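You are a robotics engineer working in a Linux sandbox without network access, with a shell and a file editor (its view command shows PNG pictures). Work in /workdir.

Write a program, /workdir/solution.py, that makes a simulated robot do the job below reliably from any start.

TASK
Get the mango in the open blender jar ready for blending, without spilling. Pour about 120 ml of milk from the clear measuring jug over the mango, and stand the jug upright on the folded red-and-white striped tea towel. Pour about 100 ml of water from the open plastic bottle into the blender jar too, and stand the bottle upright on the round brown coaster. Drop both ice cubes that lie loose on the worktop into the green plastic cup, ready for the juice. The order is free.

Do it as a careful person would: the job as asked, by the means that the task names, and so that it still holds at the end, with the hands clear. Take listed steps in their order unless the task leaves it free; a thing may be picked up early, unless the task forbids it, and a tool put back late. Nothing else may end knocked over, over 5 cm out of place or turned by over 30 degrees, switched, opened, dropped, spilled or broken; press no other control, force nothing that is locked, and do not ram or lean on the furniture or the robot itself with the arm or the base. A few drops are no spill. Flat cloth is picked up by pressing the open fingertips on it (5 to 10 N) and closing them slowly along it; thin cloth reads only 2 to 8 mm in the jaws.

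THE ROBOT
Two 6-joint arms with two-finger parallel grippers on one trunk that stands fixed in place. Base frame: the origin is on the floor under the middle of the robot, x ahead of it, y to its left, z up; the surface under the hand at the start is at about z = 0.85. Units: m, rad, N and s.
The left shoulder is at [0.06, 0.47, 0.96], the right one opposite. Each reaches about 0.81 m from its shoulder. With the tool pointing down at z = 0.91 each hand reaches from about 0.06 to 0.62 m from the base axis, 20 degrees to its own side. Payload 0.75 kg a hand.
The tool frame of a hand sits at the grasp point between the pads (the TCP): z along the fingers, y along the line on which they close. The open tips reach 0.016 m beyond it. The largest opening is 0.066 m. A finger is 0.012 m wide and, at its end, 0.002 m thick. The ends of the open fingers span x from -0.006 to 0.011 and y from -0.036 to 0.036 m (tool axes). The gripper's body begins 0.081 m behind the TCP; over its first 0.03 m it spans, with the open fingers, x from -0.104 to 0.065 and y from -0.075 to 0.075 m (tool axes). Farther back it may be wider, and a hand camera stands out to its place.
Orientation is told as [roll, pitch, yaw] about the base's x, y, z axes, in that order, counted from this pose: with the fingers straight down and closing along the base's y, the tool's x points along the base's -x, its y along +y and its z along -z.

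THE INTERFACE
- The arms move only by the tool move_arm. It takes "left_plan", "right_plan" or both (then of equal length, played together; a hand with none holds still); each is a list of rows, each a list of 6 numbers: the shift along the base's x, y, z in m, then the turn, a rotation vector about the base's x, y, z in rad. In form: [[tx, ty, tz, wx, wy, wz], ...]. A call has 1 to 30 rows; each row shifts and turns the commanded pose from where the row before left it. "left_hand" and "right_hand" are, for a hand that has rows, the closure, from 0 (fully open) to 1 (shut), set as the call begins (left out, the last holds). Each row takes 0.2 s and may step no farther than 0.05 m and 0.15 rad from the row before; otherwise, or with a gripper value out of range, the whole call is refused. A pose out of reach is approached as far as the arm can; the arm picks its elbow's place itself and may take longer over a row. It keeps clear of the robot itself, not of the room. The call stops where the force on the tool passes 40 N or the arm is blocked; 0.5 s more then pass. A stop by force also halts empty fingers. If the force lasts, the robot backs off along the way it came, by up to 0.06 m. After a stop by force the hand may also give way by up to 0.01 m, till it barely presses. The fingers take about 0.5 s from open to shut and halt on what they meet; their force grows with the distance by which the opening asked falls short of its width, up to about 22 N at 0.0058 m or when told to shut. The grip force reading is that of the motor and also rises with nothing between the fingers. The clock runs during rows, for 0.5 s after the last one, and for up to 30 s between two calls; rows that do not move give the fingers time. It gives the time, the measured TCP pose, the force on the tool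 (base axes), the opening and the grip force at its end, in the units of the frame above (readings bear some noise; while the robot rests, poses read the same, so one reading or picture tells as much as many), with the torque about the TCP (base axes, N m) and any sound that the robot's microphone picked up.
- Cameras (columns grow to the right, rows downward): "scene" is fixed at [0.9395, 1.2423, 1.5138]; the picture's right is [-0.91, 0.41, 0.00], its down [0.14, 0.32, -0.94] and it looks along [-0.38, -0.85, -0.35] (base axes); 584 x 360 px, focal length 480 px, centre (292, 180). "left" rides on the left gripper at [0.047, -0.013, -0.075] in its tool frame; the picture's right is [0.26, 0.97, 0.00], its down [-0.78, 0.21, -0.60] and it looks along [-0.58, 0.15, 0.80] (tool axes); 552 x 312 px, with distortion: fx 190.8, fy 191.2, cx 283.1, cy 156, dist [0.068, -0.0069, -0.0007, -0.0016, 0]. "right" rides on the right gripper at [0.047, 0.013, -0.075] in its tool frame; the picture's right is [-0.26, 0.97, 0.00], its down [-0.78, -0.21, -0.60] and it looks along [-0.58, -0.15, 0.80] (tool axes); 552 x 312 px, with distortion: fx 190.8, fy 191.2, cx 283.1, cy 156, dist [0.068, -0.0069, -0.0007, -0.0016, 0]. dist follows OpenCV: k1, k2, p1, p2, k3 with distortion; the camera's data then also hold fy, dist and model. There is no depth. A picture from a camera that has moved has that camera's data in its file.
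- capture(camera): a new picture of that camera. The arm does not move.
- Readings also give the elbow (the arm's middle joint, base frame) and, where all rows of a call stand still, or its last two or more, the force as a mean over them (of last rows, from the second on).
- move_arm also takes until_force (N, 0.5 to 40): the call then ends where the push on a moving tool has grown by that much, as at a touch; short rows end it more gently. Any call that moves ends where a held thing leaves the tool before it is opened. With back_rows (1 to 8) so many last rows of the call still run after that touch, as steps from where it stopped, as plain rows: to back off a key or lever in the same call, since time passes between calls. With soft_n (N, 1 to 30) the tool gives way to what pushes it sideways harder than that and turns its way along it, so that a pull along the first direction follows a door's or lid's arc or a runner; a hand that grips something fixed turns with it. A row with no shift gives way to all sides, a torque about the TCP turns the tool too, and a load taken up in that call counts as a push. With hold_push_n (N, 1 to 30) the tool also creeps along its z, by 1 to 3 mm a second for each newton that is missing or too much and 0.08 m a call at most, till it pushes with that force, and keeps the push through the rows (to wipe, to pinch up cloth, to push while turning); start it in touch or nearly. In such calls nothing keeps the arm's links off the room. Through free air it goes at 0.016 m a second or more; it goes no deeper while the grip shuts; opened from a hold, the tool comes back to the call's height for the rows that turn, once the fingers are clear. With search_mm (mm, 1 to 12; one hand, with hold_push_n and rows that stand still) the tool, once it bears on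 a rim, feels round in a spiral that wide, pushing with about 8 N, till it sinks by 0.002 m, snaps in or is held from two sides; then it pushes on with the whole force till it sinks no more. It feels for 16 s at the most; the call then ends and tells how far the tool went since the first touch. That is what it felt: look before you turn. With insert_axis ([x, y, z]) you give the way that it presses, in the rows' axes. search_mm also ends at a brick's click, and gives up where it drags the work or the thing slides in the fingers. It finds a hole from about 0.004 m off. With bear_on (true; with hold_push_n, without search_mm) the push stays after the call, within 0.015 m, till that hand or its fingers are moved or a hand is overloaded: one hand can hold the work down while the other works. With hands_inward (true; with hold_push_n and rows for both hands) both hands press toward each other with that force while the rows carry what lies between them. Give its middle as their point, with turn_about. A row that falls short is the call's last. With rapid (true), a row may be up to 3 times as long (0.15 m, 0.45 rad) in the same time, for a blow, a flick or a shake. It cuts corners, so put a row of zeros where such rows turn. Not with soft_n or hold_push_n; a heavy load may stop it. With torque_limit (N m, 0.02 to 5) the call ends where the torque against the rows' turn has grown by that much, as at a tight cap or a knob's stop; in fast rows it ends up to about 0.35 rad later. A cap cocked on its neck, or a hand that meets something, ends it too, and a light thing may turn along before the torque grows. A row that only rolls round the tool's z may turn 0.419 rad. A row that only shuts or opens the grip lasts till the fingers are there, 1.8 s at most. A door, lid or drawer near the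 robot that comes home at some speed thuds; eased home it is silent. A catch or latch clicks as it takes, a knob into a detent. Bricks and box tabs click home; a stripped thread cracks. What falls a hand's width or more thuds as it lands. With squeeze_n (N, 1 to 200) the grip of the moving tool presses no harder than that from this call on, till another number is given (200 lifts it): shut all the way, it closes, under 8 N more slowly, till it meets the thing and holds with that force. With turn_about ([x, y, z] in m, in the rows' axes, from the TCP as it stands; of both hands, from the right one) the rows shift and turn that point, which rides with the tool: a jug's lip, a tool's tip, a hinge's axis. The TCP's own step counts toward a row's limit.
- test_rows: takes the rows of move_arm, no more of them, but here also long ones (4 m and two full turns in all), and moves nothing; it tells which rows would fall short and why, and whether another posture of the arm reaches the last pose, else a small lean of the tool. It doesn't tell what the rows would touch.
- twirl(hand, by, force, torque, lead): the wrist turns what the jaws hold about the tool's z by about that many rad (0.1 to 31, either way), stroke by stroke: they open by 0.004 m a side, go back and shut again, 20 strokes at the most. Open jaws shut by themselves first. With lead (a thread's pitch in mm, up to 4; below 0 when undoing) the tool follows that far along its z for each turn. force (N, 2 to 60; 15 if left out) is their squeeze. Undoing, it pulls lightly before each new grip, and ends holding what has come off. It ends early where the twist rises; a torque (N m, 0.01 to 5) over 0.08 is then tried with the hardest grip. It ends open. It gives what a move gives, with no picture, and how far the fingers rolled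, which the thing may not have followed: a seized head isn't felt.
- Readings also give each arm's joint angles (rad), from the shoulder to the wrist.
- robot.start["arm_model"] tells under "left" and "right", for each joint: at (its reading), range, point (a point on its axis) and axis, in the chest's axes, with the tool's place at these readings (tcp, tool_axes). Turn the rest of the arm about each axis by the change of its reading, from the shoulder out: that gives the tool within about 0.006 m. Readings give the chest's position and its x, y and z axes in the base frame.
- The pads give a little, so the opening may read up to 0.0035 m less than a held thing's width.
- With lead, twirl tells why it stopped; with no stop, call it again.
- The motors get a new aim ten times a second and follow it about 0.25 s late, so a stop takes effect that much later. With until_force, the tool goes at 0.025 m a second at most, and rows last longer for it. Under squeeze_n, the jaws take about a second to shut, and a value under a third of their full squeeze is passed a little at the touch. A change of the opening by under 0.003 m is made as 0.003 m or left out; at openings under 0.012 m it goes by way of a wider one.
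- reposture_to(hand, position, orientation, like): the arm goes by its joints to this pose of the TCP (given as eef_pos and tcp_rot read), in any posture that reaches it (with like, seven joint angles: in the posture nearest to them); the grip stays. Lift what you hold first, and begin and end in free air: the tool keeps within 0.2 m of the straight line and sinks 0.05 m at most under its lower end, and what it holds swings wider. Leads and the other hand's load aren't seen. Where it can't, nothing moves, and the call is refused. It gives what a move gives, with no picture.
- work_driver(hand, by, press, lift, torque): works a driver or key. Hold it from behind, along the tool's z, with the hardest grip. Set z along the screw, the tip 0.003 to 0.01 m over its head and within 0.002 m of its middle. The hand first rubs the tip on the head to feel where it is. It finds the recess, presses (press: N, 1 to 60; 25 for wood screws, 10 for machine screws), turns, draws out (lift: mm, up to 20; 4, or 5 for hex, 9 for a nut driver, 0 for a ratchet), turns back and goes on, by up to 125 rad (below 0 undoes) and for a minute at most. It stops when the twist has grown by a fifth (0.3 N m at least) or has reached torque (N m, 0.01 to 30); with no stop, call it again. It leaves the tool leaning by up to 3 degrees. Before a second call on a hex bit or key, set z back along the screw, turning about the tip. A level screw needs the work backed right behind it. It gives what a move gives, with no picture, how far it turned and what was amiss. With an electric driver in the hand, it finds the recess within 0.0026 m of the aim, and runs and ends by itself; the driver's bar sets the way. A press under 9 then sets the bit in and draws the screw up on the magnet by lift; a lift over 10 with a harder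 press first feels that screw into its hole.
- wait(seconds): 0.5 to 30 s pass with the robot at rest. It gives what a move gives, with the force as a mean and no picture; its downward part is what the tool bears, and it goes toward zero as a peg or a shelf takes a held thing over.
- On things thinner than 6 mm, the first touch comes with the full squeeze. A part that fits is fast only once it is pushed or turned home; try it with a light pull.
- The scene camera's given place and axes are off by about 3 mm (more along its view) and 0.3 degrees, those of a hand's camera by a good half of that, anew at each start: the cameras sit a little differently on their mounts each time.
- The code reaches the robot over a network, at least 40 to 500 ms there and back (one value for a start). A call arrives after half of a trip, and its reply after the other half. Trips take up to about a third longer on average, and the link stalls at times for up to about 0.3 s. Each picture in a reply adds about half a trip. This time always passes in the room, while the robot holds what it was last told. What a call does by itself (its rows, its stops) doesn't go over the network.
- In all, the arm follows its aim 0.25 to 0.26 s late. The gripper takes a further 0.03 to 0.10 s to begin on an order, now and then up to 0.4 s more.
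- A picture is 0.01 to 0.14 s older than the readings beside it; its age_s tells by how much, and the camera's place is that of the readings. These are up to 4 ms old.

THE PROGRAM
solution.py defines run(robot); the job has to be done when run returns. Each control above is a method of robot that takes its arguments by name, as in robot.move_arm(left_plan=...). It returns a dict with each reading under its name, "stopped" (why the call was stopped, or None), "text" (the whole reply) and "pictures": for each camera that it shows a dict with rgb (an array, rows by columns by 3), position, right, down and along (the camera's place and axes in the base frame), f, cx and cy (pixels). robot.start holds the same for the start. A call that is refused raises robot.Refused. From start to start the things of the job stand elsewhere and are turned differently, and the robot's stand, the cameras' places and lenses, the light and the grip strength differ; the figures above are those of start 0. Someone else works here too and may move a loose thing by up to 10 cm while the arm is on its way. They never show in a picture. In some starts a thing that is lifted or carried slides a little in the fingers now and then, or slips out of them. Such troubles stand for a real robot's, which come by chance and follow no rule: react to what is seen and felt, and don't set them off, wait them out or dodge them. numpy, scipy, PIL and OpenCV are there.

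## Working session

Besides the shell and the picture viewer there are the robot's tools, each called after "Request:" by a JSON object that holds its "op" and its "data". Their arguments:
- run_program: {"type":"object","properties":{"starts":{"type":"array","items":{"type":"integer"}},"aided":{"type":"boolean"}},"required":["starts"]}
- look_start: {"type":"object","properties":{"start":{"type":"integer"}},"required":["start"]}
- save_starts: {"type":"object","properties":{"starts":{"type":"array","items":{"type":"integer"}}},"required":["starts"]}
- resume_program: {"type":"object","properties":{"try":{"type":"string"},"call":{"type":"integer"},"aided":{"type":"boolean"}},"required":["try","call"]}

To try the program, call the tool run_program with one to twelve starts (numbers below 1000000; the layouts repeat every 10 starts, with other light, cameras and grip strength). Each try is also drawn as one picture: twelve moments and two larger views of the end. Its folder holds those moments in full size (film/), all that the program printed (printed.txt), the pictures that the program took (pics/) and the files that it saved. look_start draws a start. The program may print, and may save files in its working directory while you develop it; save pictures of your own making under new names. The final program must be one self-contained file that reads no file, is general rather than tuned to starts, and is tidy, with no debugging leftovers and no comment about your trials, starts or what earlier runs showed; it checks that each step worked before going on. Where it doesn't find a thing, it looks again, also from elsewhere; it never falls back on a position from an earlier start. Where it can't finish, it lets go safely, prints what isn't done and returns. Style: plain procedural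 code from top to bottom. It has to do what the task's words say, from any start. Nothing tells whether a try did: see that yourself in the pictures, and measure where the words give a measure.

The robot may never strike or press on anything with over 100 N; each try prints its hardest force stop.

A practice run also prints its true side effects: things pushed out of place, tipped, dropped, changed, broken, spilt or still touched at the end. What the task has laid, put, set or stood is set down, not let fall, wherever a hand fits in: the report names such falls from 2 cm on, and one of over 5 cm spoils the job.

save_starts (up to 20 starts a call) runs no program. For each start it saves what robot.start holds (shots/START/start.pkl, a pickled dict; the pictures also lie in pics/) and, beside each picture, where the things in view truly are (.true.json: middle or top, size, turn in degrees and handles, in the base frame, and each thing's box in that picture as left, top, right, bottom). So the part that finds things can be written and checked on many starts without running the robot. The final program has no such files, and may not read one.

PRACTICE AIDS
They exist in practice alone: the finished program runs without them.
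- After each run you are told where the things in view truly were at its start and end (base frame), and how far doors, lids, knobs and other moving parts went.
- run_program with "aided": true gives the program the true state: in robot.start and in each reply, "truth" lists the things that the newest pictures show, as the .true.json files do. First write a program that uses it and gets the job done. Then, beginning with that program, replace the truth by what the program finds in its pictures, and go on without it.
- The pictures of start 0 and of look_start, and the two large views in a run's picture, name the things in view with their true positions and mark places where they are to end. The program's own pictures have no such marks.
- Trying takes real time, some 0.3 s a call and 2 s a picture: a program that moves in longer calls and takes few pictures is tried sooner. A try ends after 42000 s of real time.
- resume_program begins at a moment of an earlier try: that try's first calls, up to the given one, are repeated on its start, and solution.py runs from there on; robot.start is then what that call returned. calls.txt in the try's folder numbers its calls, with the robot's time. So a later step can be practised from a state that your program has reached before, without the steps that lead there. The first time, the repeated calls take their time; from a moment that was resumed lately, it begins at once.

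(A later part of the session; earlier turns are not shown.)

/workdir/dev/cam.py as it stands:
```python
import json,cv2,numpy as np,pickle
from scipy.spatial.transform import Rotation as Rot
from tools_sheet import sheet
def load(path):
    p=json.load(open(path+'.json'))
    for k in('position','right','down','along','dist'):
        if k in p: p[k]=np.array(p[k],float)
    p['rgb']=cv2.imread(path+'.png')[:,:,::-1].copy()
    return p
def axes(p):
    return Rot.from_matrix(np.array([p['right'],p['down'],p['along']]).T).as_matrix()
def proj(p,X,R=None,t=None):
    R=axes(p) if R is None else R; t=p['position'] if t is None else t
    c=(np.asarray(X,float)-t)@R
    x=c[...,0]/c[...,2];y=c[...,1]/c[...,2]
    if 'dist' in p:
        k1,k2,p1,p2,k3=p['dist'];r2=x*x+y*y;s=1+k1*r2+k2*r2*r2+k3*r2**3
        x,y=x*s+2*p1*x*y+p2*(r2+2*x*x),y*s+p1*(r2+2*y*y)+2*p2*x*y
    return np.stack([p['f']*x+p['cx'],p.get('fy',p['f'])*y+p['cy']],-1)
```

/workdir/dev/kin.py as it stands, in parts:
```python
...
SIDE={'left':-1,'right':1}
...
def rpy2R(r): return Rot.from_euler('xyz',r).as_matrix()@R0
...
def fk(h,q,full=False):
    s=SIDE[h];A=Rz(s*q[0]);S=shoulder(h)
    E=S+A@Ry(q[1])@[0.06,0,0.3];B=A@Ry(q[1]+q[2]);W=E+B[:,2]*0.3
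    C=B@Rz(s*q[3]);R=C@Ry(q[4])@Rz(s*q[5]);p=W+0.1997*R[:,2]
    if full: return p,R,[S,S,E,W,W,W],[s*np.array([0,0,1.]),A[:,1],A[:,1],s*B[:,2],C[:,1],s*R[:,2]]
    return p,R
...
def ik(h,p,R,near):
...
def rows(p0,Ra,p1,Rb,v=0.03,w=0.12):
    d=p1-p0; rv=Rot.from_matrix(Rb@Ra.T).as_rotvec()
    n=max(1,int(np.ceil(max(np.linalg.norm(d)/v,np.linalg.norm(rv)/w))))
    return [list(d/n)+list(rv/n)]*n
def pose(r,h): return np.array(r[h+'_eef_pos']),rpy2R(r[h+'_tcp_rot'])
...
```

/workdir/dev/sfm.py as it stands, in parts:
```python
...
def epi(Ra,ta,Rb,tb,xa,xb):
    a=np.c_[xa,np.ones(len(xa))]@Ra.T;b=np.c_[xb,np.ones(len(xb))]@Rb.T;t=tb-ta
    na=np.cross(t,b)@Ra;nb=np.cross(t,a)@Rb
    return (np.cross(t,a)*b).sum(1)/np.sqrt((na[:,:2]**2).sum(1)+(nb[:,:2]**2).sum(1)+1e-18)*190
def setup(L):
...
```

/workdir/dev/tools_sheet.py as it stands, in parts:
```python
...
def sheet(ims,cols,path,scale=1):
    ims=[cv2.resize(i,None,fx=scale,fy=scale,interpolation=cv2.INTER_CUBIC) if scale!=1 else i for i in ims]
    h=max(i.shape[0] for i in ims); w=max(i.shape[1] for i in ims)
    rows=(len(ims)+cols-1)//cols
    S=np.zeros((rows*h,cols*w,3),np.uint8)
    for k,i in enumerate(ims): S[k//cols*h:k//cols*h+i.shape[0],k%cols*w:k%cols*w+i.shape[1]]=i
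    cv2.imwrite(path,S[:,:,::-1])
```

```bash
cd /workdir/dev; cat > ba.py <<'E'
from sfm import *
from scipy import ndimage as ndi
def tracks_from(F,pairs,C,thr):
    par={}
    def find(a):
        while par.setdefault(a,a)!=a: par[a]=par[par[a]];a=par[a]
        return a
    for a,b,i,j in pairs:
        e=abs(epi(*C[a],*C[b],F[a][1][i],F[b][1][j]))
        if (e<thr).mean()<0.4: continue
        for u,v in zip(i[e<thr],j[e<thr]): par[find((a,u))]=find((b,v))
    G={}
    for k in list(par): G.setdefault(find(k),[]).append(k)
    obs=[];X=[]
    for g in G.values():
        if len(g)<3: continue
        ci=np.array([a for a,u in g]);xy=np.array([F[a][1][u] for a,u in g])
        d=np.array([C[a][0]@np.r_[x,1] for a,x in zip(ci,xy)]);d/=np.linalg.norm(d,axis=1,keepdims=True);o=np.array([C[a][1] for a in ci])
        w=np.ones(len(g))
        for it in range(6):
            P=(np.eye(3)-d[:,:,None]*d[:,None])*w[:,None,None]
            x=np.linalg.solve(P.sum(0)+1e-9*np.eye(3),np.einsum('nij,nj->i',P,o))
            z=((x-o)*d).sum(1);e=np.linalg.norm(np.cross(x-o,d),axis=1)/abs(z)*190;w=1/(1+(e/thr)**2)
        k=(e<2*thr)&(z>0.05)
        if len(set(ci[k]))>=3 and k.mean()>0.6:
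            obs+=[(a,len(X),*u) for a,u in zip(ci[k],xy[k])];X.append(x)
    return np.array(obs),np.array(X)
def bundle(C,obs,X,wp=0.3/0.003,wr=0.3/0.01,iters=15):
    ci=obs[:,0].astype(int);pi=obs[:,1].astype(int);n=len(C)
    R=np.array([c[0] for c in C]);t=np.array([c[1] for c in C]);Rp,tp=R.copy(),t.copy();X=X.copy()
    for it in range(iters):
        v=X[pi]-t[ci];c=np.einsum('nji,nj->ni',R[ci],v);r=(c[:,:2]/c[:,2:]-obs[:,2:])*190
        w=1/(1+(r**2).sum(1)/0.5**2)
        Jp=np.zeros((len(r),2,3));Jp[:,0,0]=Jp[:,1,1]=1/c[:,2];Jp[:,:,2]=-c[:,:2]/c[:,2:]**2;Jp*=190
        JX=np.einsum('nij,nkj->nik',Jp,R[ci]);Jc=np.concatenate([-JX,np.cross(JX,v[:,None])],2)
        U=np.zeros((n,6,6));V=np.tile(np.eye(3)*1e-1,(len(X),1,1));W=np.zeros((n,len(X),6,3));gc=np.zeros((n,6));gx=np.zeros((len(X),3))
        np.add.at(U,ci,np.einsum('n,nij,nik->njk',w,Jc,Jc));np.add.at(V,pi,np.einsum('n,nij,nik->njk',w,JX,JX));np.add.at(W,(ci,pi),np.einsum('n,nij,nik->njk',w,Jc,JX))
        np.add.at(gc,ci,np.einsum('n,nij,ni->nj',w,Jc,r));np.add.at(gx,pi,np.einsum('n,nij,ni->nj',w,JX,r))
        pw=np.r_[[wp]*3,[wr]*3]**2;U+=np.diag(pw);gc+=pw*np.c_[t-tp,Rot.from_matrix(R@Rp.transpose(0,2,1)).as_rotvec()]
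        Vi=np.linalg.inv(V);Y=np.einsum('apij,pjk->aipk',W,Vi).reshape(6*n,-1);Wm=W.transpose(0,2,1,3).reshape(6*n,-1)
        S=-Y@Wm.T
        for a in range(n): S[6*a:6*a+6,6*a:6*a+6]+=U[a]
        dc=-np.linalg.solve(S,gc.ravel()-Y@gx.ravel());dx=-np.einsum('pij,pj->pi',Vi,gx+(Wm.T@dc).reshape(-1,3))
        dc=dc.reshape(n,6);t=t+dc[:,:3];R=Rot.from_rotvec(dc[:,3:]).as_matrix()@R;X+=dx
    return list(zip(R,t)),X,np.linalg.norm(r,axis=1)
if __name__=='__main__':
  D=pickle.load(open(sys.argv[1],'rb'));out={}
  for h in SIDE:
    L=[l for l in D['log'] if l['h']==h]
    h,F,Q,Rm,tm,pairs=setup(L)
    def cams(x): return [(R@Rm,p+R@tm) for p,R in (fk(h,q+np.r_[0,x]) for q in Q)]
    def res(x):
        C=cams(x);return np.r_[np.concatenate([epi(*C[a],*C[b],F[a][1][i],F[b][1][j]) for a,b,i,j in pairs[::2]]),3*x]
    x=np.zeros(5)
    for fs in(5,1): x=least_squares(res,x,loss='cauchy',f_scale=fs,x_scale=0.01,max_nfev=15).x
    C0=cams(x);obs,X=tracks_from(F,pairs,C0,2.5);C,X,r=bundle(C0,obs,X)
    obs,X=tracks_from(F,pairs,C,1.0);C2=C
    C,X,r=bundle(C0,obs,X,iters=30)
    print(h,np.round(np.degrees(x),2),len(X),len(obs),np.median(r))
    for k,(q,c,c0) in enumerate(zip(Q,C,C0)):
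        R=c[0]@Rm.T;p=c[1]-R@tm;p0,Rn=fk(h,q);qq=ik(h,p,R,q)
        print(k,(obs[:,0]==k).sum(),np.round(q,1),'dp',np.round((p-p0)*1000),'vs model',np.round((c[1]-c0[1])*1000,1),np.round(np.degrees(Rot.from_matrix(c[0]@c0[0].T).as_rotvec()),1),'dq',np.round(np.degrees(qq-q),1))
    out[h]=dict(C=C,X=X,Q=Q,Rm=Rm,tm=tm)
  pickle.dump(out,open(sys.argv[1][:-4]+'_ba.pkl','wb'))
E
time python3 ba.py ../runs/003_start1/cal.pkl
```

```text
left [ 0.26 -0.38 -6.28 -2.43 -0.57] 498 2748 0.291331385332757
0 57 [-0.5 -0.1  1.7  0.9  1.8 -0.4] dp [  3.  16. -15.] vs model [ 0.6 -0.1  0.8] [-0.2  0.3 -0.2] dq [ 0.1  0.5 -0.7 -6.2 -2.1 -0.3]
1 114 [-0.2 -0.4  1.8  0.8  1.7 -0.4] dp [  9.  17. -12.] vs model [ 0.4 -0.8  0.7] [ 0.1  0.2 -0.1] dq [ 0.3  0.4 -0.6 -6.4 -2.3 -0.3]
2 114 [ 1.2 -0.3  1.5 -0.4  1.8  0.6] dp [22. -0.  9.] vs model [ 0.7 -0.3 -0.3] [0.1 0.  0.1] dq [-0.1  0.4 -0.4 -6.3 -2.4 -0.6]
3 87 [-0.5 -0.7  1.9  0.9  1.8 -0. ] dp [  8.  18. -13.] vs model [ 0.8 -0.4 -0.7] [-0.2  0.1 -0. ] dq [ 0.2  0.3 -0.2 -6.2 -2.7 -0.5]
4 99 [ 0.7 -0.6  1.7 -0.   1.4 -0. ] dp [19. 12.  8.] vs model [0.1 0.  0.6] [-0.1 -0.  -0.1] dq [-0.1  0.3 -0.5 -6.1 -2.4 -0.7]
5 74 [ 1.3 -0.5  1.8 -0.6  1.6  0.2] dp [18. -1. 15.] vs model [-0.6 -0.  -1.6] [-0.  -0.1  0. ] dq [ 0.2  0.1  0.  -6.4 -2.5 -0.2]
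6 87 [ 0.1 -0.3  1.6  0.3  1.5 -0.7] dp [12. 20. -1.] vs model [-0.3 -0.4  1.4] [-0.   0.3 -0.1] dq [ 0.1  0.4 -0.8 -6.3 -1.9 -0.4]
7 56 [0.1 0.1 1.1 0.6 1.9 0.5] dp [ 16.  15. -10.] vs model [2.2 0.8 0.4] [-0.1  0.4 -0.1] dq [-0.2  0.9 -1.2 -6.  -1.8 -0.4]
8 105 [ 1.   0.2  1.3 -0.6  2.  -0.1] dp [19.  3. 11.] vs model [-0.2  0.1 -0.4] [ 0.1 -0.   0.1] dq [ 0.   0.2 -0.2 -6.4 -2.4 -0.5]
9 73 [ 0.5  0.3  1.   0.2  1.6 -0.3] dp [21. 14.  0.] vs model [1.3 0.5 1. ] [-0.   0.4 -0.1] dq [-0.2  0.8 -1.3 -5.9 -1.6 -0.7]
10 65 [ 0.1 -0.3  1.7  0.6  1.5 -0.9] dp [12. 16. -8.] vs model [-1.5 -2.1  0.1] [ 0.2 -0.1 -0. ] dq [ 0.6 -0.  -0.2 -6.6 -2.7 -0.1]
11 142 [ 1.3 -0.1  1.5 -0.8  1.6 -0.3] dp [16. -2. 16.] vs model [-1.3  0.7 -1.1] [ 0.2 -0.2  0.1] dq [ 0.2  0.1  0.1 -6.5 -2.3 -0.2]
12 114 [ 1.5 -0.   1.5 -0.8  1.8 -0.2] dp [14. -5. 17.] vs model [-1.2  0.7 -0. ] [ 0.2 -0.2  0.1] dq [ 0.2  0.2 -0.2 -6.5 -2.2 -0.5]
13 98 [ 0.9 -0.3  1.5 -0.2  1.6  0.2] dp [21.  8.  8.] vs model [-0.5  0.1  0.3] [ 0.1  0.  -0. ] dq [ 0.1  0.2 -0.4 -6.3 -2.3 -0.6]
14 119 [ 0.6 -0.3  1.5  0.2  1.7  0.4] dp [21. 12. -0.] vs model [-0.1  0.1 -0.6] [-0.  -0.  -0.1] dq [-0.   0.2 -0.2 -6.3 -2.6 -0.7]
15 70 [ 0.3 -0.8  2.   0.1  1.3 -0.4] dp [15. 16.  5.] vs model [ 0.  -1.5 -0.6] [-0.2 -0.3 -0. ] dq [ 0.6  0.1 -0.2 -6.6 -2.9  0. ]
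16 158 [ 1.3 -0.2  1.6 -0.7  1.7 -0.3] dp [16. -3. 15.] vs model [-1.5  0.4 -1.4] [ 0.1 -0.2  0.1] dq [ 0.3  0.1  0.1 -6.5 -2.3 -0.1]
17 130 [ 1.3 -0.2  1.5 -0.5  1.7  0.4] dp [21.  0. 14.] vs model [0.6 0.7 0.4] [0.1 0.  0.1] dq [-0.1  0.2 -0.4 -6.3 -2.3 -0.7]
18 63 [ 1.1 -0.2  1.5 -0.1  1.3  1.7] dp [21.  4. 10.] vs model [0.  1.4 1.9] [-0.1  0.2 -0.1] dq [-0.2  0.2 -0.6 -5.9 -2.1 -0.9]
19 116 [ 1.3 -0.3  1.8 -0.7  1.4 -0.8] dp [14. -3. 16.] vs model [-2.   1.2 -2.4] [ 0.1 -0.3 -0. ] dq [ 0.4 -0.1  0.6 -6.8 -2.5  0.1]
20 97 [ 0.6 -0.4  1.7 -0.2  1.3 -0.7] dp [16. 11.  9.] vs model [-1.3 -0.6 -0.6] [ 0. -0.  0.] dq [ 0.3  0.1 -0.1 -6.5 -2.5 -0.2]
21 52 [0.6 0.5 0.5 0.  2.  0.1] dp [20. 11.  5.] vs model [1.6 0.6 3.8] [ 0.1  0.5 -0.1] dq [-0.2  2.9 -6.1 -6.1  1.  -1. ]
22 138 [ 1.1  0.1  1.1 -0.3  1.8 -0.2] dp [21.  3.  9.] vs model [-0.4 -0.6  0.5] [0.3 0.  0.1] dq [ 0.1  0.5 -0.8 -6.5 -2.  -0.6]
23 54 [ 0.7  0.3  0.8 -0.5  1.9 -0.9] dp [19. 12. 12.] vs model [4.4 1.9 1. ] [-0.3  0.8 -0.1] dq [-0.7  1.3 -2.4 -5.6 -1.6 -1.8]
24 116 [ 1.3 -0.2  1.6 -0.9  1.8 -0.8] dp [15. -2. 16.] vs model [-0.8  0.1 -1.7] [ 0.1 -0.2  0.1] dq [ 0.2  0.2  0.1 -6.4 -2.5 -0.2]
25 148 [ 1.3  0.   1.2 -0.6  2.   0.1] dp [19. -1. 11.] vs model [-0.  -0.5 -0.8] [ 0.2 -0.1  0.2] dq [ 0.   0.4 -0.3 -6.4 -2.3 -0.4]
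26 101 [ 0.7 -0.4  1.7 -0.4  1.4 -1.1] dp [17.  9. 13.] vs model [-0.8 -0.1 -0.3] [-0.  -0.1 -0.1] dq [ 0.1  0.1 -0.2 -6.4 -2.5 -0.4]
27 71 [-0.  -0.9  2.1  0.4  1.3 -1.5] dp [ 8. 19. -1.] vs model [-2.1 -1.4 -2. ] [-0.2 -0.8  0. ] dq [ 0.6 -0.6  0.5 -6.5 -3.4 -0.1]
28 30 [ 0.  -0.3  1.6 -0.   1.9 -0. ] dp [11. 20.  3.] vs model [ 1.9 -0.6  1.6] [-0.1  0.3 -0.1] dq [ 0.1  0.8 -1.1 -6.2 -2.  -0.6]
right [-0.07  0.29  1.72 -1.17  3.26] 486 2955 0.3953450429219029
0 141 [-0.1 -0.3  1.6  0.4  1.7  0.2] dp [4. 5. 0.] vs model [ 0.5 -0.9 -1.7] [ 0.1 -0.1  0. ] dq [-0.3 -0.1  0.7  1.9 -1.5  2.9]
1 183 [ 1.  -0.4  1.6 -0.4  1.6 -0.3] dp [-3.  6. -2.] vs model [-0.2 -0.   0.6] [-0.1  0.  -0. ] dq [ 0.  -0.   0.1  1.7 -1.   3.2]
2 146 [ 1.3 -0.1  1.6 -0.7  1.8 -0.3] dp [-4.  5. -8.] vs model [-1.5  0.1 -3. ] [ 0.1 -0.2 -0.1] dq [ 0.3 -0.2  1.   1.7 -1.6  4.1]
3 135 [-0.1 -0.4  1.8  0.5  1.4  0.2] dp [3. 5. 2.] vs model [ 0.  -0.2 -1.1] [ 0.1 -0.  -0. ] dq [-0.1 -0.1  0.6  1.8 -1.4  3.1]
4 95 [-0.3 -0.3  1.5  0.6  1.8 -0.4] dp [3. 4. 4.] vs model [-0.5  0.   1.6] [0.1 0.  0. ] dq [-0.  -0.  -0.   1.8 -0.9  3.4]
5 104 [ 0.  -0.7  1.8  0.4  1.5 -0.8] dp [0. 7. 5.] vs model [-1.7  1.4  2. ] [ 0.   0.1 -0. ] dq [ 0.6 -0.2 -0.1  1.4 -0.9  4. ]
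6 44 [-0.  -0.4  1.9  0.7  1.6 -0.8] dp [3. 4. 4.] vs model [ 0.  -0.8  1.4] [ 0.1 -0.   0.2] dq [-0.2 -0.  -0.   1.9 -0.8  3.1]
7 66 [ 0.5 -0.1  1.2 -0.   1.9 -0.4] dp [1. 8. 1.] vs model [0.1 1.1 1.5] [-0. -0. -0.] dq [ 0.2  0.2 -0.4  1.7 -0.8  3.5]
8 153 [ 1.2 -0.2  1.4 -0.6  2.  -0.5] dp [-2.  6. -4.] vs model [-0.4  0.5 -0.4] [ 0.   0.  -0.1] dq [ 0.1 -0.   0.3  1.8 -1.2  3.4]
9 94 [ 1.6  0.2  1.1 -0.9  2.1 -0.4] dp [-2.  5. -4.] vs model [0.3 0.5 0.3] [-0.   0.1 -0.1] dq [-0.1  0.1 -0.   1.7 -1.   3.1]
10 59 [ 1.2  0.4  1.  -0.8  2.1  0.1] dp [-4.  2. -4.] vs model [-3.4 -3.5  0.9] [ 0.2 -0.1  0.3] dq [ 0.3 -1.2  1.9  1.9 -1.6  3.7]
11 168 [ 1.6 -0.2  1.5 -0.8  2.  -0.2] dp [-3.  4. -6.] vs model [-1.1  0.5 -1.4] [-0.  -0.1 -0.1] dq [ 0.2 -0.   0.5  1.7 -1.2  3.7]
12 150 [ 0.4 -0.5  1.9  0.4  1.4  0.5] dp [1. 5. 1.] vs model [ 0.5 -0.2 -0.9] [-0.1 -0.1 -0. ] dq [-0.1 -0.1  0.4  1.6 -1.3  3.1]
13 113 [ 0.5 -0.3  1.6 -0.2  1.5  0.3] dp [ 0.  6. -1.] vs model [ 0.4 -1.  -0.7] [ 0.1 -0.1 -0. ] dq [-0.3 -0.2  0.5  1.9 -1.5  3.1]
14 128 [ 1.  -0.9  2.1 -0.4  1.5 -0.4] dp [-3.  6.  2.] vs model [-0.1 -0.9  4.2] [-0.   0.3 -0. ] dq [-0.7  0.2 -0.7  2.3 -0.5  2.4]
15 170 [ 1.  -0.2  1.4 -0.3  1.5 -0.1] dp [-4.  6. -1.] vs model [-0.7 -0.   0.1] [-0.  -0.  -0.1] dq [ 0.1 -0.1  0.3  1.6 -1.1  3.4]
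16 37 [ 0.6  0.2  1.1 -0.2  2.  -0.4] dp [ 1.  7. -3.] vs model [ 0.2  0.8 -0.6] [ 0.2 -0.1 -0.1] dq [ 0.  -0.   0.3  1.9 -1.4  3.5]
17 152 [ 0.2 -0.2  1.6  0.5  1.5  0.3] dp [3. 4. 3.] vs model [ 1.7 -0.8  0.4] [-0.   0.1 -0. ] dq [-0.2  0.3 -0.1  1.8 -0.9  3.2]
18 118 [-0.4 -0.3  1.7  0.8  1.8  0.2] dp [5. 3. 2.] vs model [ 0.  -0.3 -1.6] [ 0.1 -0.1 -0. ] dq [-0.1 -0.1  0.7  1.8 -1.4  3. ]
19 58 [ 0.8  0.1  1.3 -0.4  1.9 -0.4] dp [-0.  6. -4.] vs model [ 0.8  0.1 -0.1] [ 0.2  0.  -0. ] dq [-0.1  0.   0.1  1.9 -1.2  3.2]
20 98 [ 0.9  0.   1.1 -0.4  1.9  0.8] dp [-1.  3. -4.] vs model [ 0.6 -2.9 -1.8] [ 0.  -0.2  0.1] dq [-0.3 -0.7  1.5  1.7 -1.9  3.1]
21 192 [ 0.3 -0.5  1.8  0.4  1.4  0.5] dp [1. 5. 2.] vs model [ 0.4 -0.8 -1.2] [-0.1 -0.1 -0. ] dq [-0.2 -0.1  0.6  1.8 -1.3  2.9]
22 57 [-0.  -0.3  1.6  0.1  1.6 -1.5] dp [1. 8. 2.] vs model [-1.7  2.   1.9] [ 0.2  0.2 -0.1] dq [ 0.3 -0.2  0.   1.8 -0.6  3.8]
23 127 [ 0.7 -0.3  1.6 -0.2  1.5  0.9] dp [-1.  6. -1.] vs model [ 0.5 -0.5  0.4] [-0.2  0.  -0. ] dq [-0.1 -0.   0.1  1.6 -1.   3.2]
24 53 [ 0.4 -0.1  1.4  0.4  1.6 -0.3] dp [0. 8. 2.] vs model [-0.8  2.1 -0.3] [-0.1 -0.3 -0.1] dq [ 0.5 -0.2  0.4  1.4 -1.6  3.6]
25 49 [0.5 0.3 0.7 0.2 1.8 0.4] dp [2. 7. 4.] vs model [2.9 1.4 2.7] [-0.3  0.2 -0.1] dq [ 0.   1.8 -3.3  1.7  0.8  3.9]
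26 0 [0.  0.4 0.9 0.9 1.9 1.6] dp [2. 4. 4.] vs model [0. 0. 0.] [0. 0. 0.] dq [ 0.  -0.1  0.3  1.7 -1.2  3.3]
27 17 [-0.2 -0.1  1.4  0.8  1.9  0.8] dp [7. 6. 2.] vs model [ 3.7  1.1 -0.7] [-0.   0.2  0. ] dq [ 0.3  0.6 -0.3  1.7 -1.3  3.6]
28 48 [-0.  -0.3  1.6 -0.   1.9  0. ] dp [ 3.  7. -4.] vs model [-0.6  1.2 -2.8] [-0.1 -0.1 -0. ] dq [ 0.3 -0.4  1.1  1.7 -1.8  3.5]
real	0m8.913s
user	0m11.841s
sys	0m0.344s
```

```bash
cd /workdir/dev; cat > chk.py <<'E'
from sfm import *
D=pickle.load(open('../runs/003_start1/cal.pkl','rb'));B=pickle.load(open('../runs/003_start1/cal_ba.pkl','rb'))
def circ(c,r): a=np.linspace(0,2*np.pi,24,endpoint=False); return np.array(c)+r*np.c_[np.cos(a),np.sin(a),0*a]
ims=[]
for h,ks in(('left',[0,13,26,28]),('right',[1,8,13,23])):
    L=[l for l in D['log'] if l['h']==h]
    for k in ks:
        p=L[k]['pic'];im=cv2.resize(p['rgb'],None,fx=2,fy=2,interpolation=cv2.INTER_CUBIC);R,t=B[h]['C'][k]
        P=np.r_[circ([.353,.357,.856],.05),circ([.26,.033,.95],.036),circ([.368,.204,1.063],.013),circ([.368,.204,.85],.03),circ([.48,.026+.026,1.082],.062),circ([.48,.052,.85],.045),circ([.54,-.42,.975],.033),circ([.55,-.55,.975],.033),circ([.629,-.236,.867],.08)]
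        P=P[((P-t)@R)[:,2]/np.linalg.norm(P-t,axis=1)>0.5]
        for u in proj(p,P,R,t): cv2.circle(im,tuple(np.round(u*2+.5).astype(int).tolist()),1,(255,0,255),-1)
        ims.append(im[:480,150:950])
sheet(ims,2,'../tmp/a.png',0.95)
for h in B:
    X=B[h]['X'];print(h,np.histogram(X[:,2],np.arange(.83,.88,.004))[0])
E
python3 chk.py
```

```text
left [ 1  1  1  1  6 10 71 10 10 12  7  8]
right [ 1  3  7 11 16 20 14 14 10 16 13 11]
```

View /workdir/tmp/a.png

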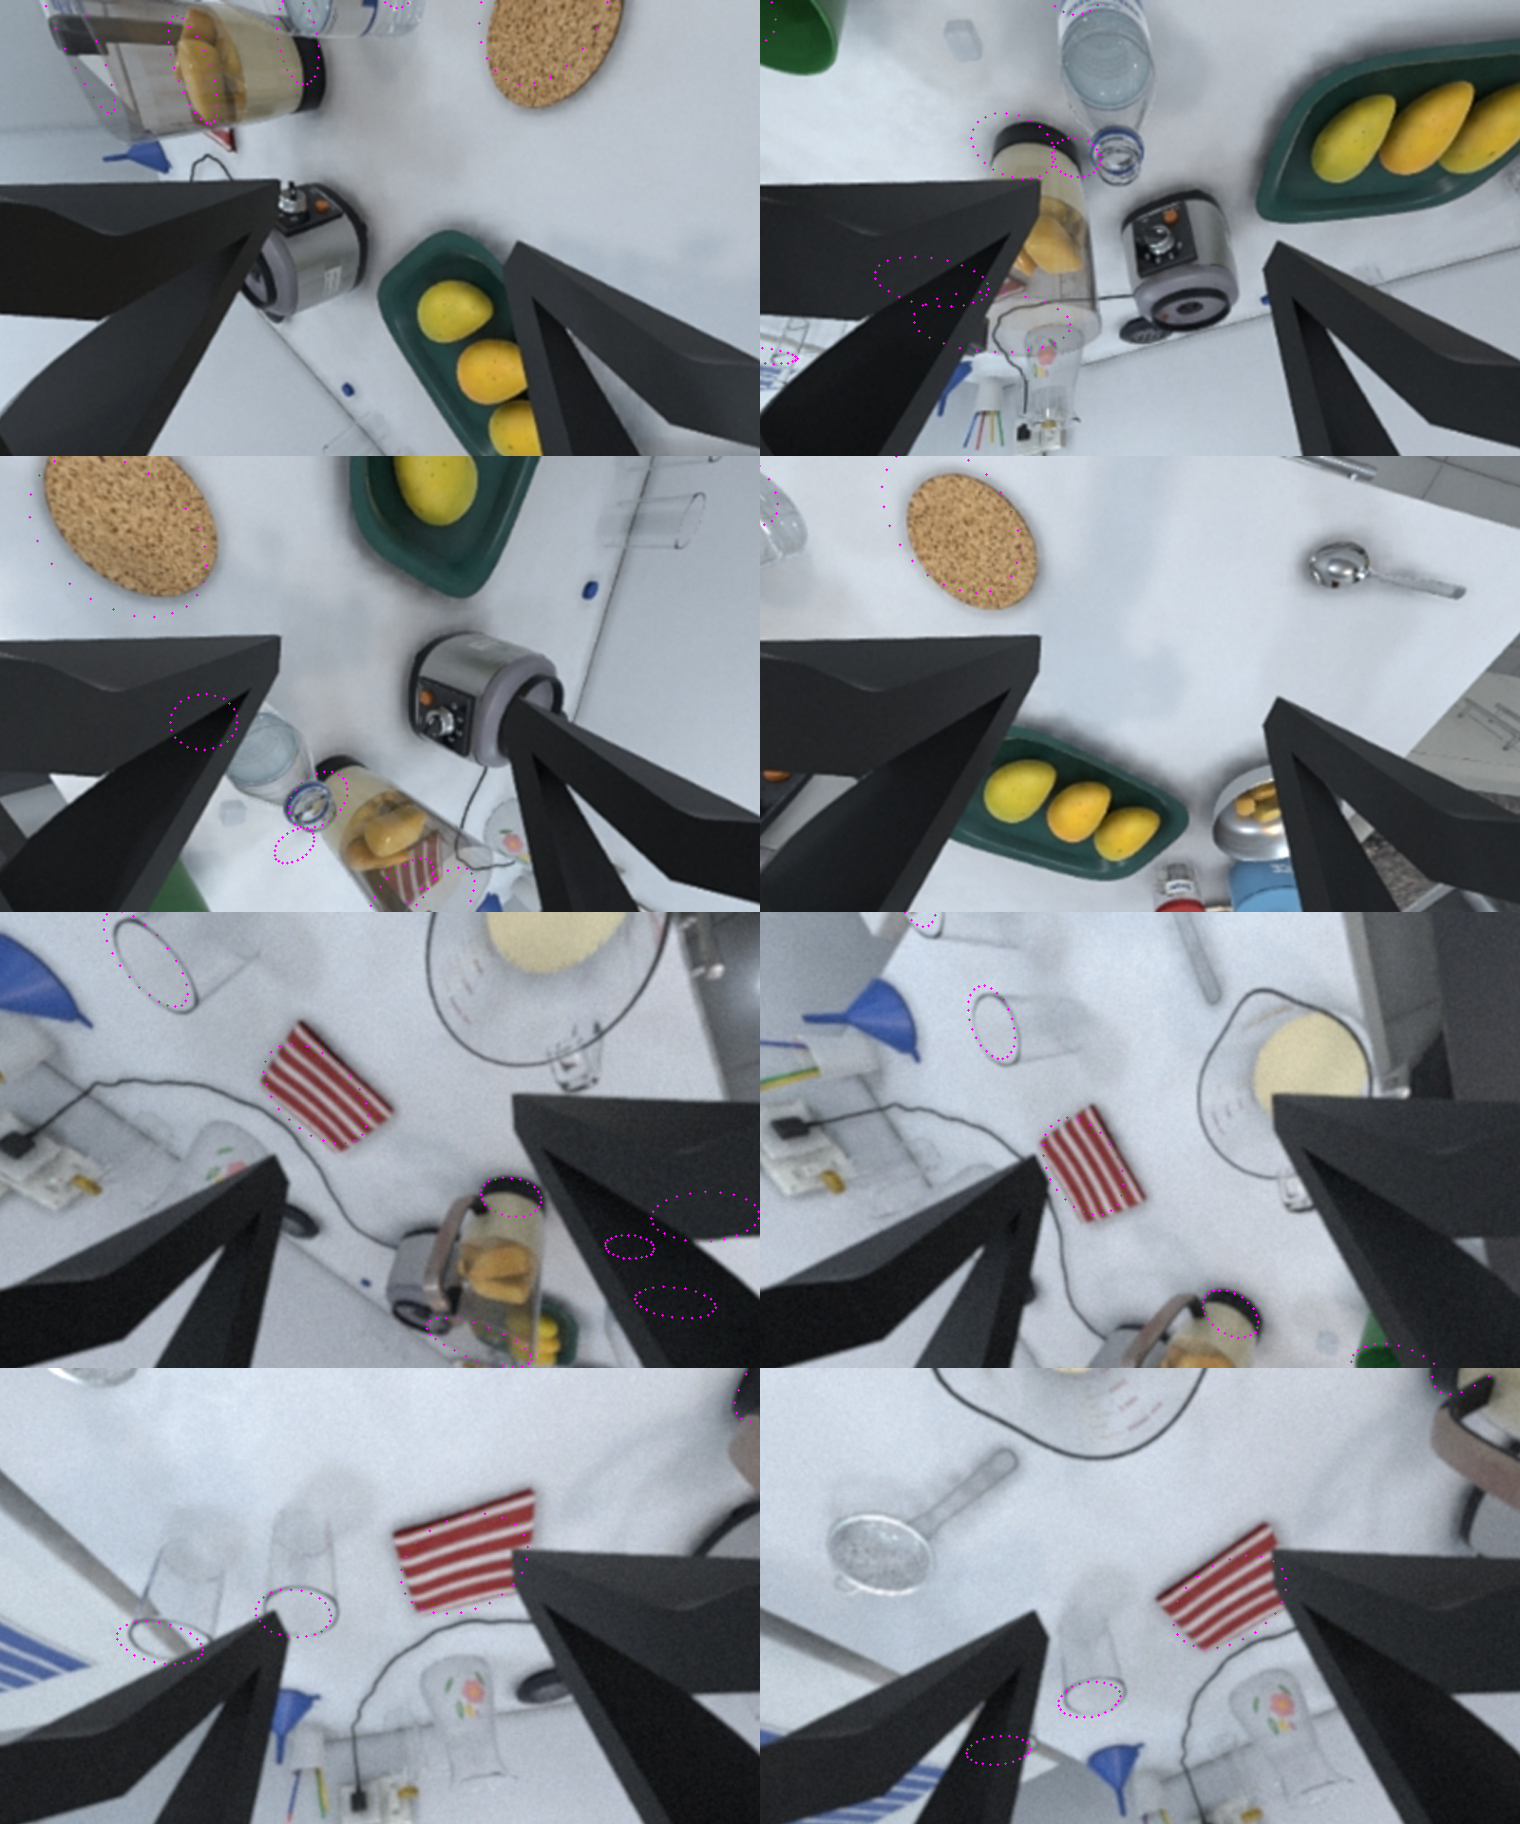

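```bash
cd /workdir
cat > dev/survey_def.py <<'E'
SURVEY=[(0.24,0.40,1.14,0.0,0.0,0.7),(0.40,0.42,1.16,0.2,0.1,1.4),(0.46,0.28,1.14,-0.25,0.0,0.5),(0.32,0.28,1.20,0.3,-0.1,-0.1),
 (0.19,0.23,1.13,-0.2,-0.1,0.5),(0.33,0.13,1.15,0.15,0.1,1.2),(0.21,0.08,1.18,0.0,0.0,0.3),(0.27,-0.03,1.14,0.2,-0.2,0.3)]
def survey_pose(h,k):
    x,y,z,roll,pitch,yaw=SURVEY[k];s=SIDE[h]
    return np.array([x,-s*y,z]),rpy2R([s*roll,pitch,s*yaw])
E
cat > dev/probe_survey.py <<'E'
import pickle
def run(robot):
    r=robot.start
    cmd={h:pose(r,h) for h in SIDE}; home=dict(cmd)
    log=[dict(h=h,r={k:v for k,v in r.items() if k!='pictures'},pic=r['pictures'][h],truth=r.get('truth')) for h in SIDE]
    def go(h,p,R,look=True):
        pl=rows(*cmd[h],p,R,0.045,0.14)+[[0]*6]*2
        r=robot.move_arm(**{h+'_plan':pl})
        cmd[h]=(p,R)
        if r['stopped']: print('STOP',r['stopped'])
        if look:
            c=robot.capture(camera=h)
            log.append(dict(h=h,cmd=(p,R),r={k:v for k,v in r.items() if k!='pictures'},pic=c['pictures'][h],truth=c.get('truth')))
    for h in SIDE:
        for k in range(len(SURVEY)): go(h,*survey_pose(h,k))
        go(h,*home[h],False)
    pickle.dump(dict(log=log,start=robot.start),open('cal.pkl','wb'))
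E
cat dev/kin.py dev/survey_def.py dev/probe_survey.py > solution.py; cd dev; python3 -c "
from kin import *
exec(open('survey_def.py').read())
for k in range(8): print(np.round(ik('right',*survey_pose('right',k),np.array([0,0,1.5,0,1.5,0])),2))"
```

```text
[ 0.37 -0.51  1.78  0.    1.87 -0.33]
[ 0.16  0.16  1.04 -0.03  2.16 -1.24]
[ 0.56  0.38  0.79 -0.27  1.97 -0.05]
[ 0.52 -0.21  1.35  0.19  1.74  0.66]
[ 1.23 -0.24  1.61 -0.22  1.82  0.69]
[ 0.85  0.57  0.41  0.14  2.3  -0.25]
[1.2  0.37 0.62 0.   2.14 0.9 ]Traceback (most recent call last):
  File "<string>", line 4, in <module>
    for k in range(8): print(np.round(ik('right',*survey_pose('right',k),np.array([0,0,1.5,0,1.5,0])),2))
                             ~~~~~~~~^^^^^^^^^^^^^^^^^^^^^^^^^^^^^^^^^^^^^^^^^^^^^^^^^^^^^^^^^^^^^^^^^^^
    return _wrapfunc(a, 'round', decimals=decimals, out=out)
    return _wrapit(obj, method, *args, **kwds)
    result = getattr(arr, method)(*args, **kwds)
TypeError: unsupported operand type(s) for *: 'NoneType' and 'float'
```

```bash
cd /workdir; cat > dev/survey_def.py <<'E'
SURVEY=[(0.24,0.40,1.14,0.0,0.1,0.7),(0.40,0.44,1.15,0.25,-0.1,1.4),(0.50,0.30,1.14,-0.3,-0.35,0.6),(0.32,0.28,1.22,0.35,-0.1,-0.2),
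 (0.19,0.22,1.13,-0.3,-0.05,0.5),(0.34,0.12,1.14,0.0,-0.25,1.3),(0.21,0.08,1.20,0.25,-0.15,0.5),(0.25,-0.05,1.14,0.45,-0.2,0.3)]
def survey_pose(h,k):
    x,y,z,roll,pitch,yaw=SURVEY[k];s=SIDE[h]
    return np.array([x,-s*y,z]),rpy2R([s*roll,pitch,s*yaw])
E
cat dev/kin.py dev/survey_def.py dev/probe_survey.py > solution.py; cd dev; python3 -c "
from kin import *
exec(open('survey_def.py').read())
for k in range(8): print(np.round(ik('right',*survey_pose('right',k),np.array([0,0,1.5,0,1.5,0])),2))"
```

```text
[ 0.4  -0.45  1.74 -0.03  1.94 -0.31]
[ 0.01  0.14  1.12  0.16  2.11 -1.34]
[ 0.48  0.15  1.17 -0.26  1.43 -0.08]
[ 0.51 -0.21  1.29  0.2   1.75  0.76]
[ 1.27 -0.14  1.53 -0.26  1.92  0.7 ]
[ 0.85  0.2   1.07  0.11  1.65 -0.43]
[1.15 0.14 0.94 0.11 1.79 0.67]
[1.17 0.45 0.73 0.15 1.49 0.85]
```

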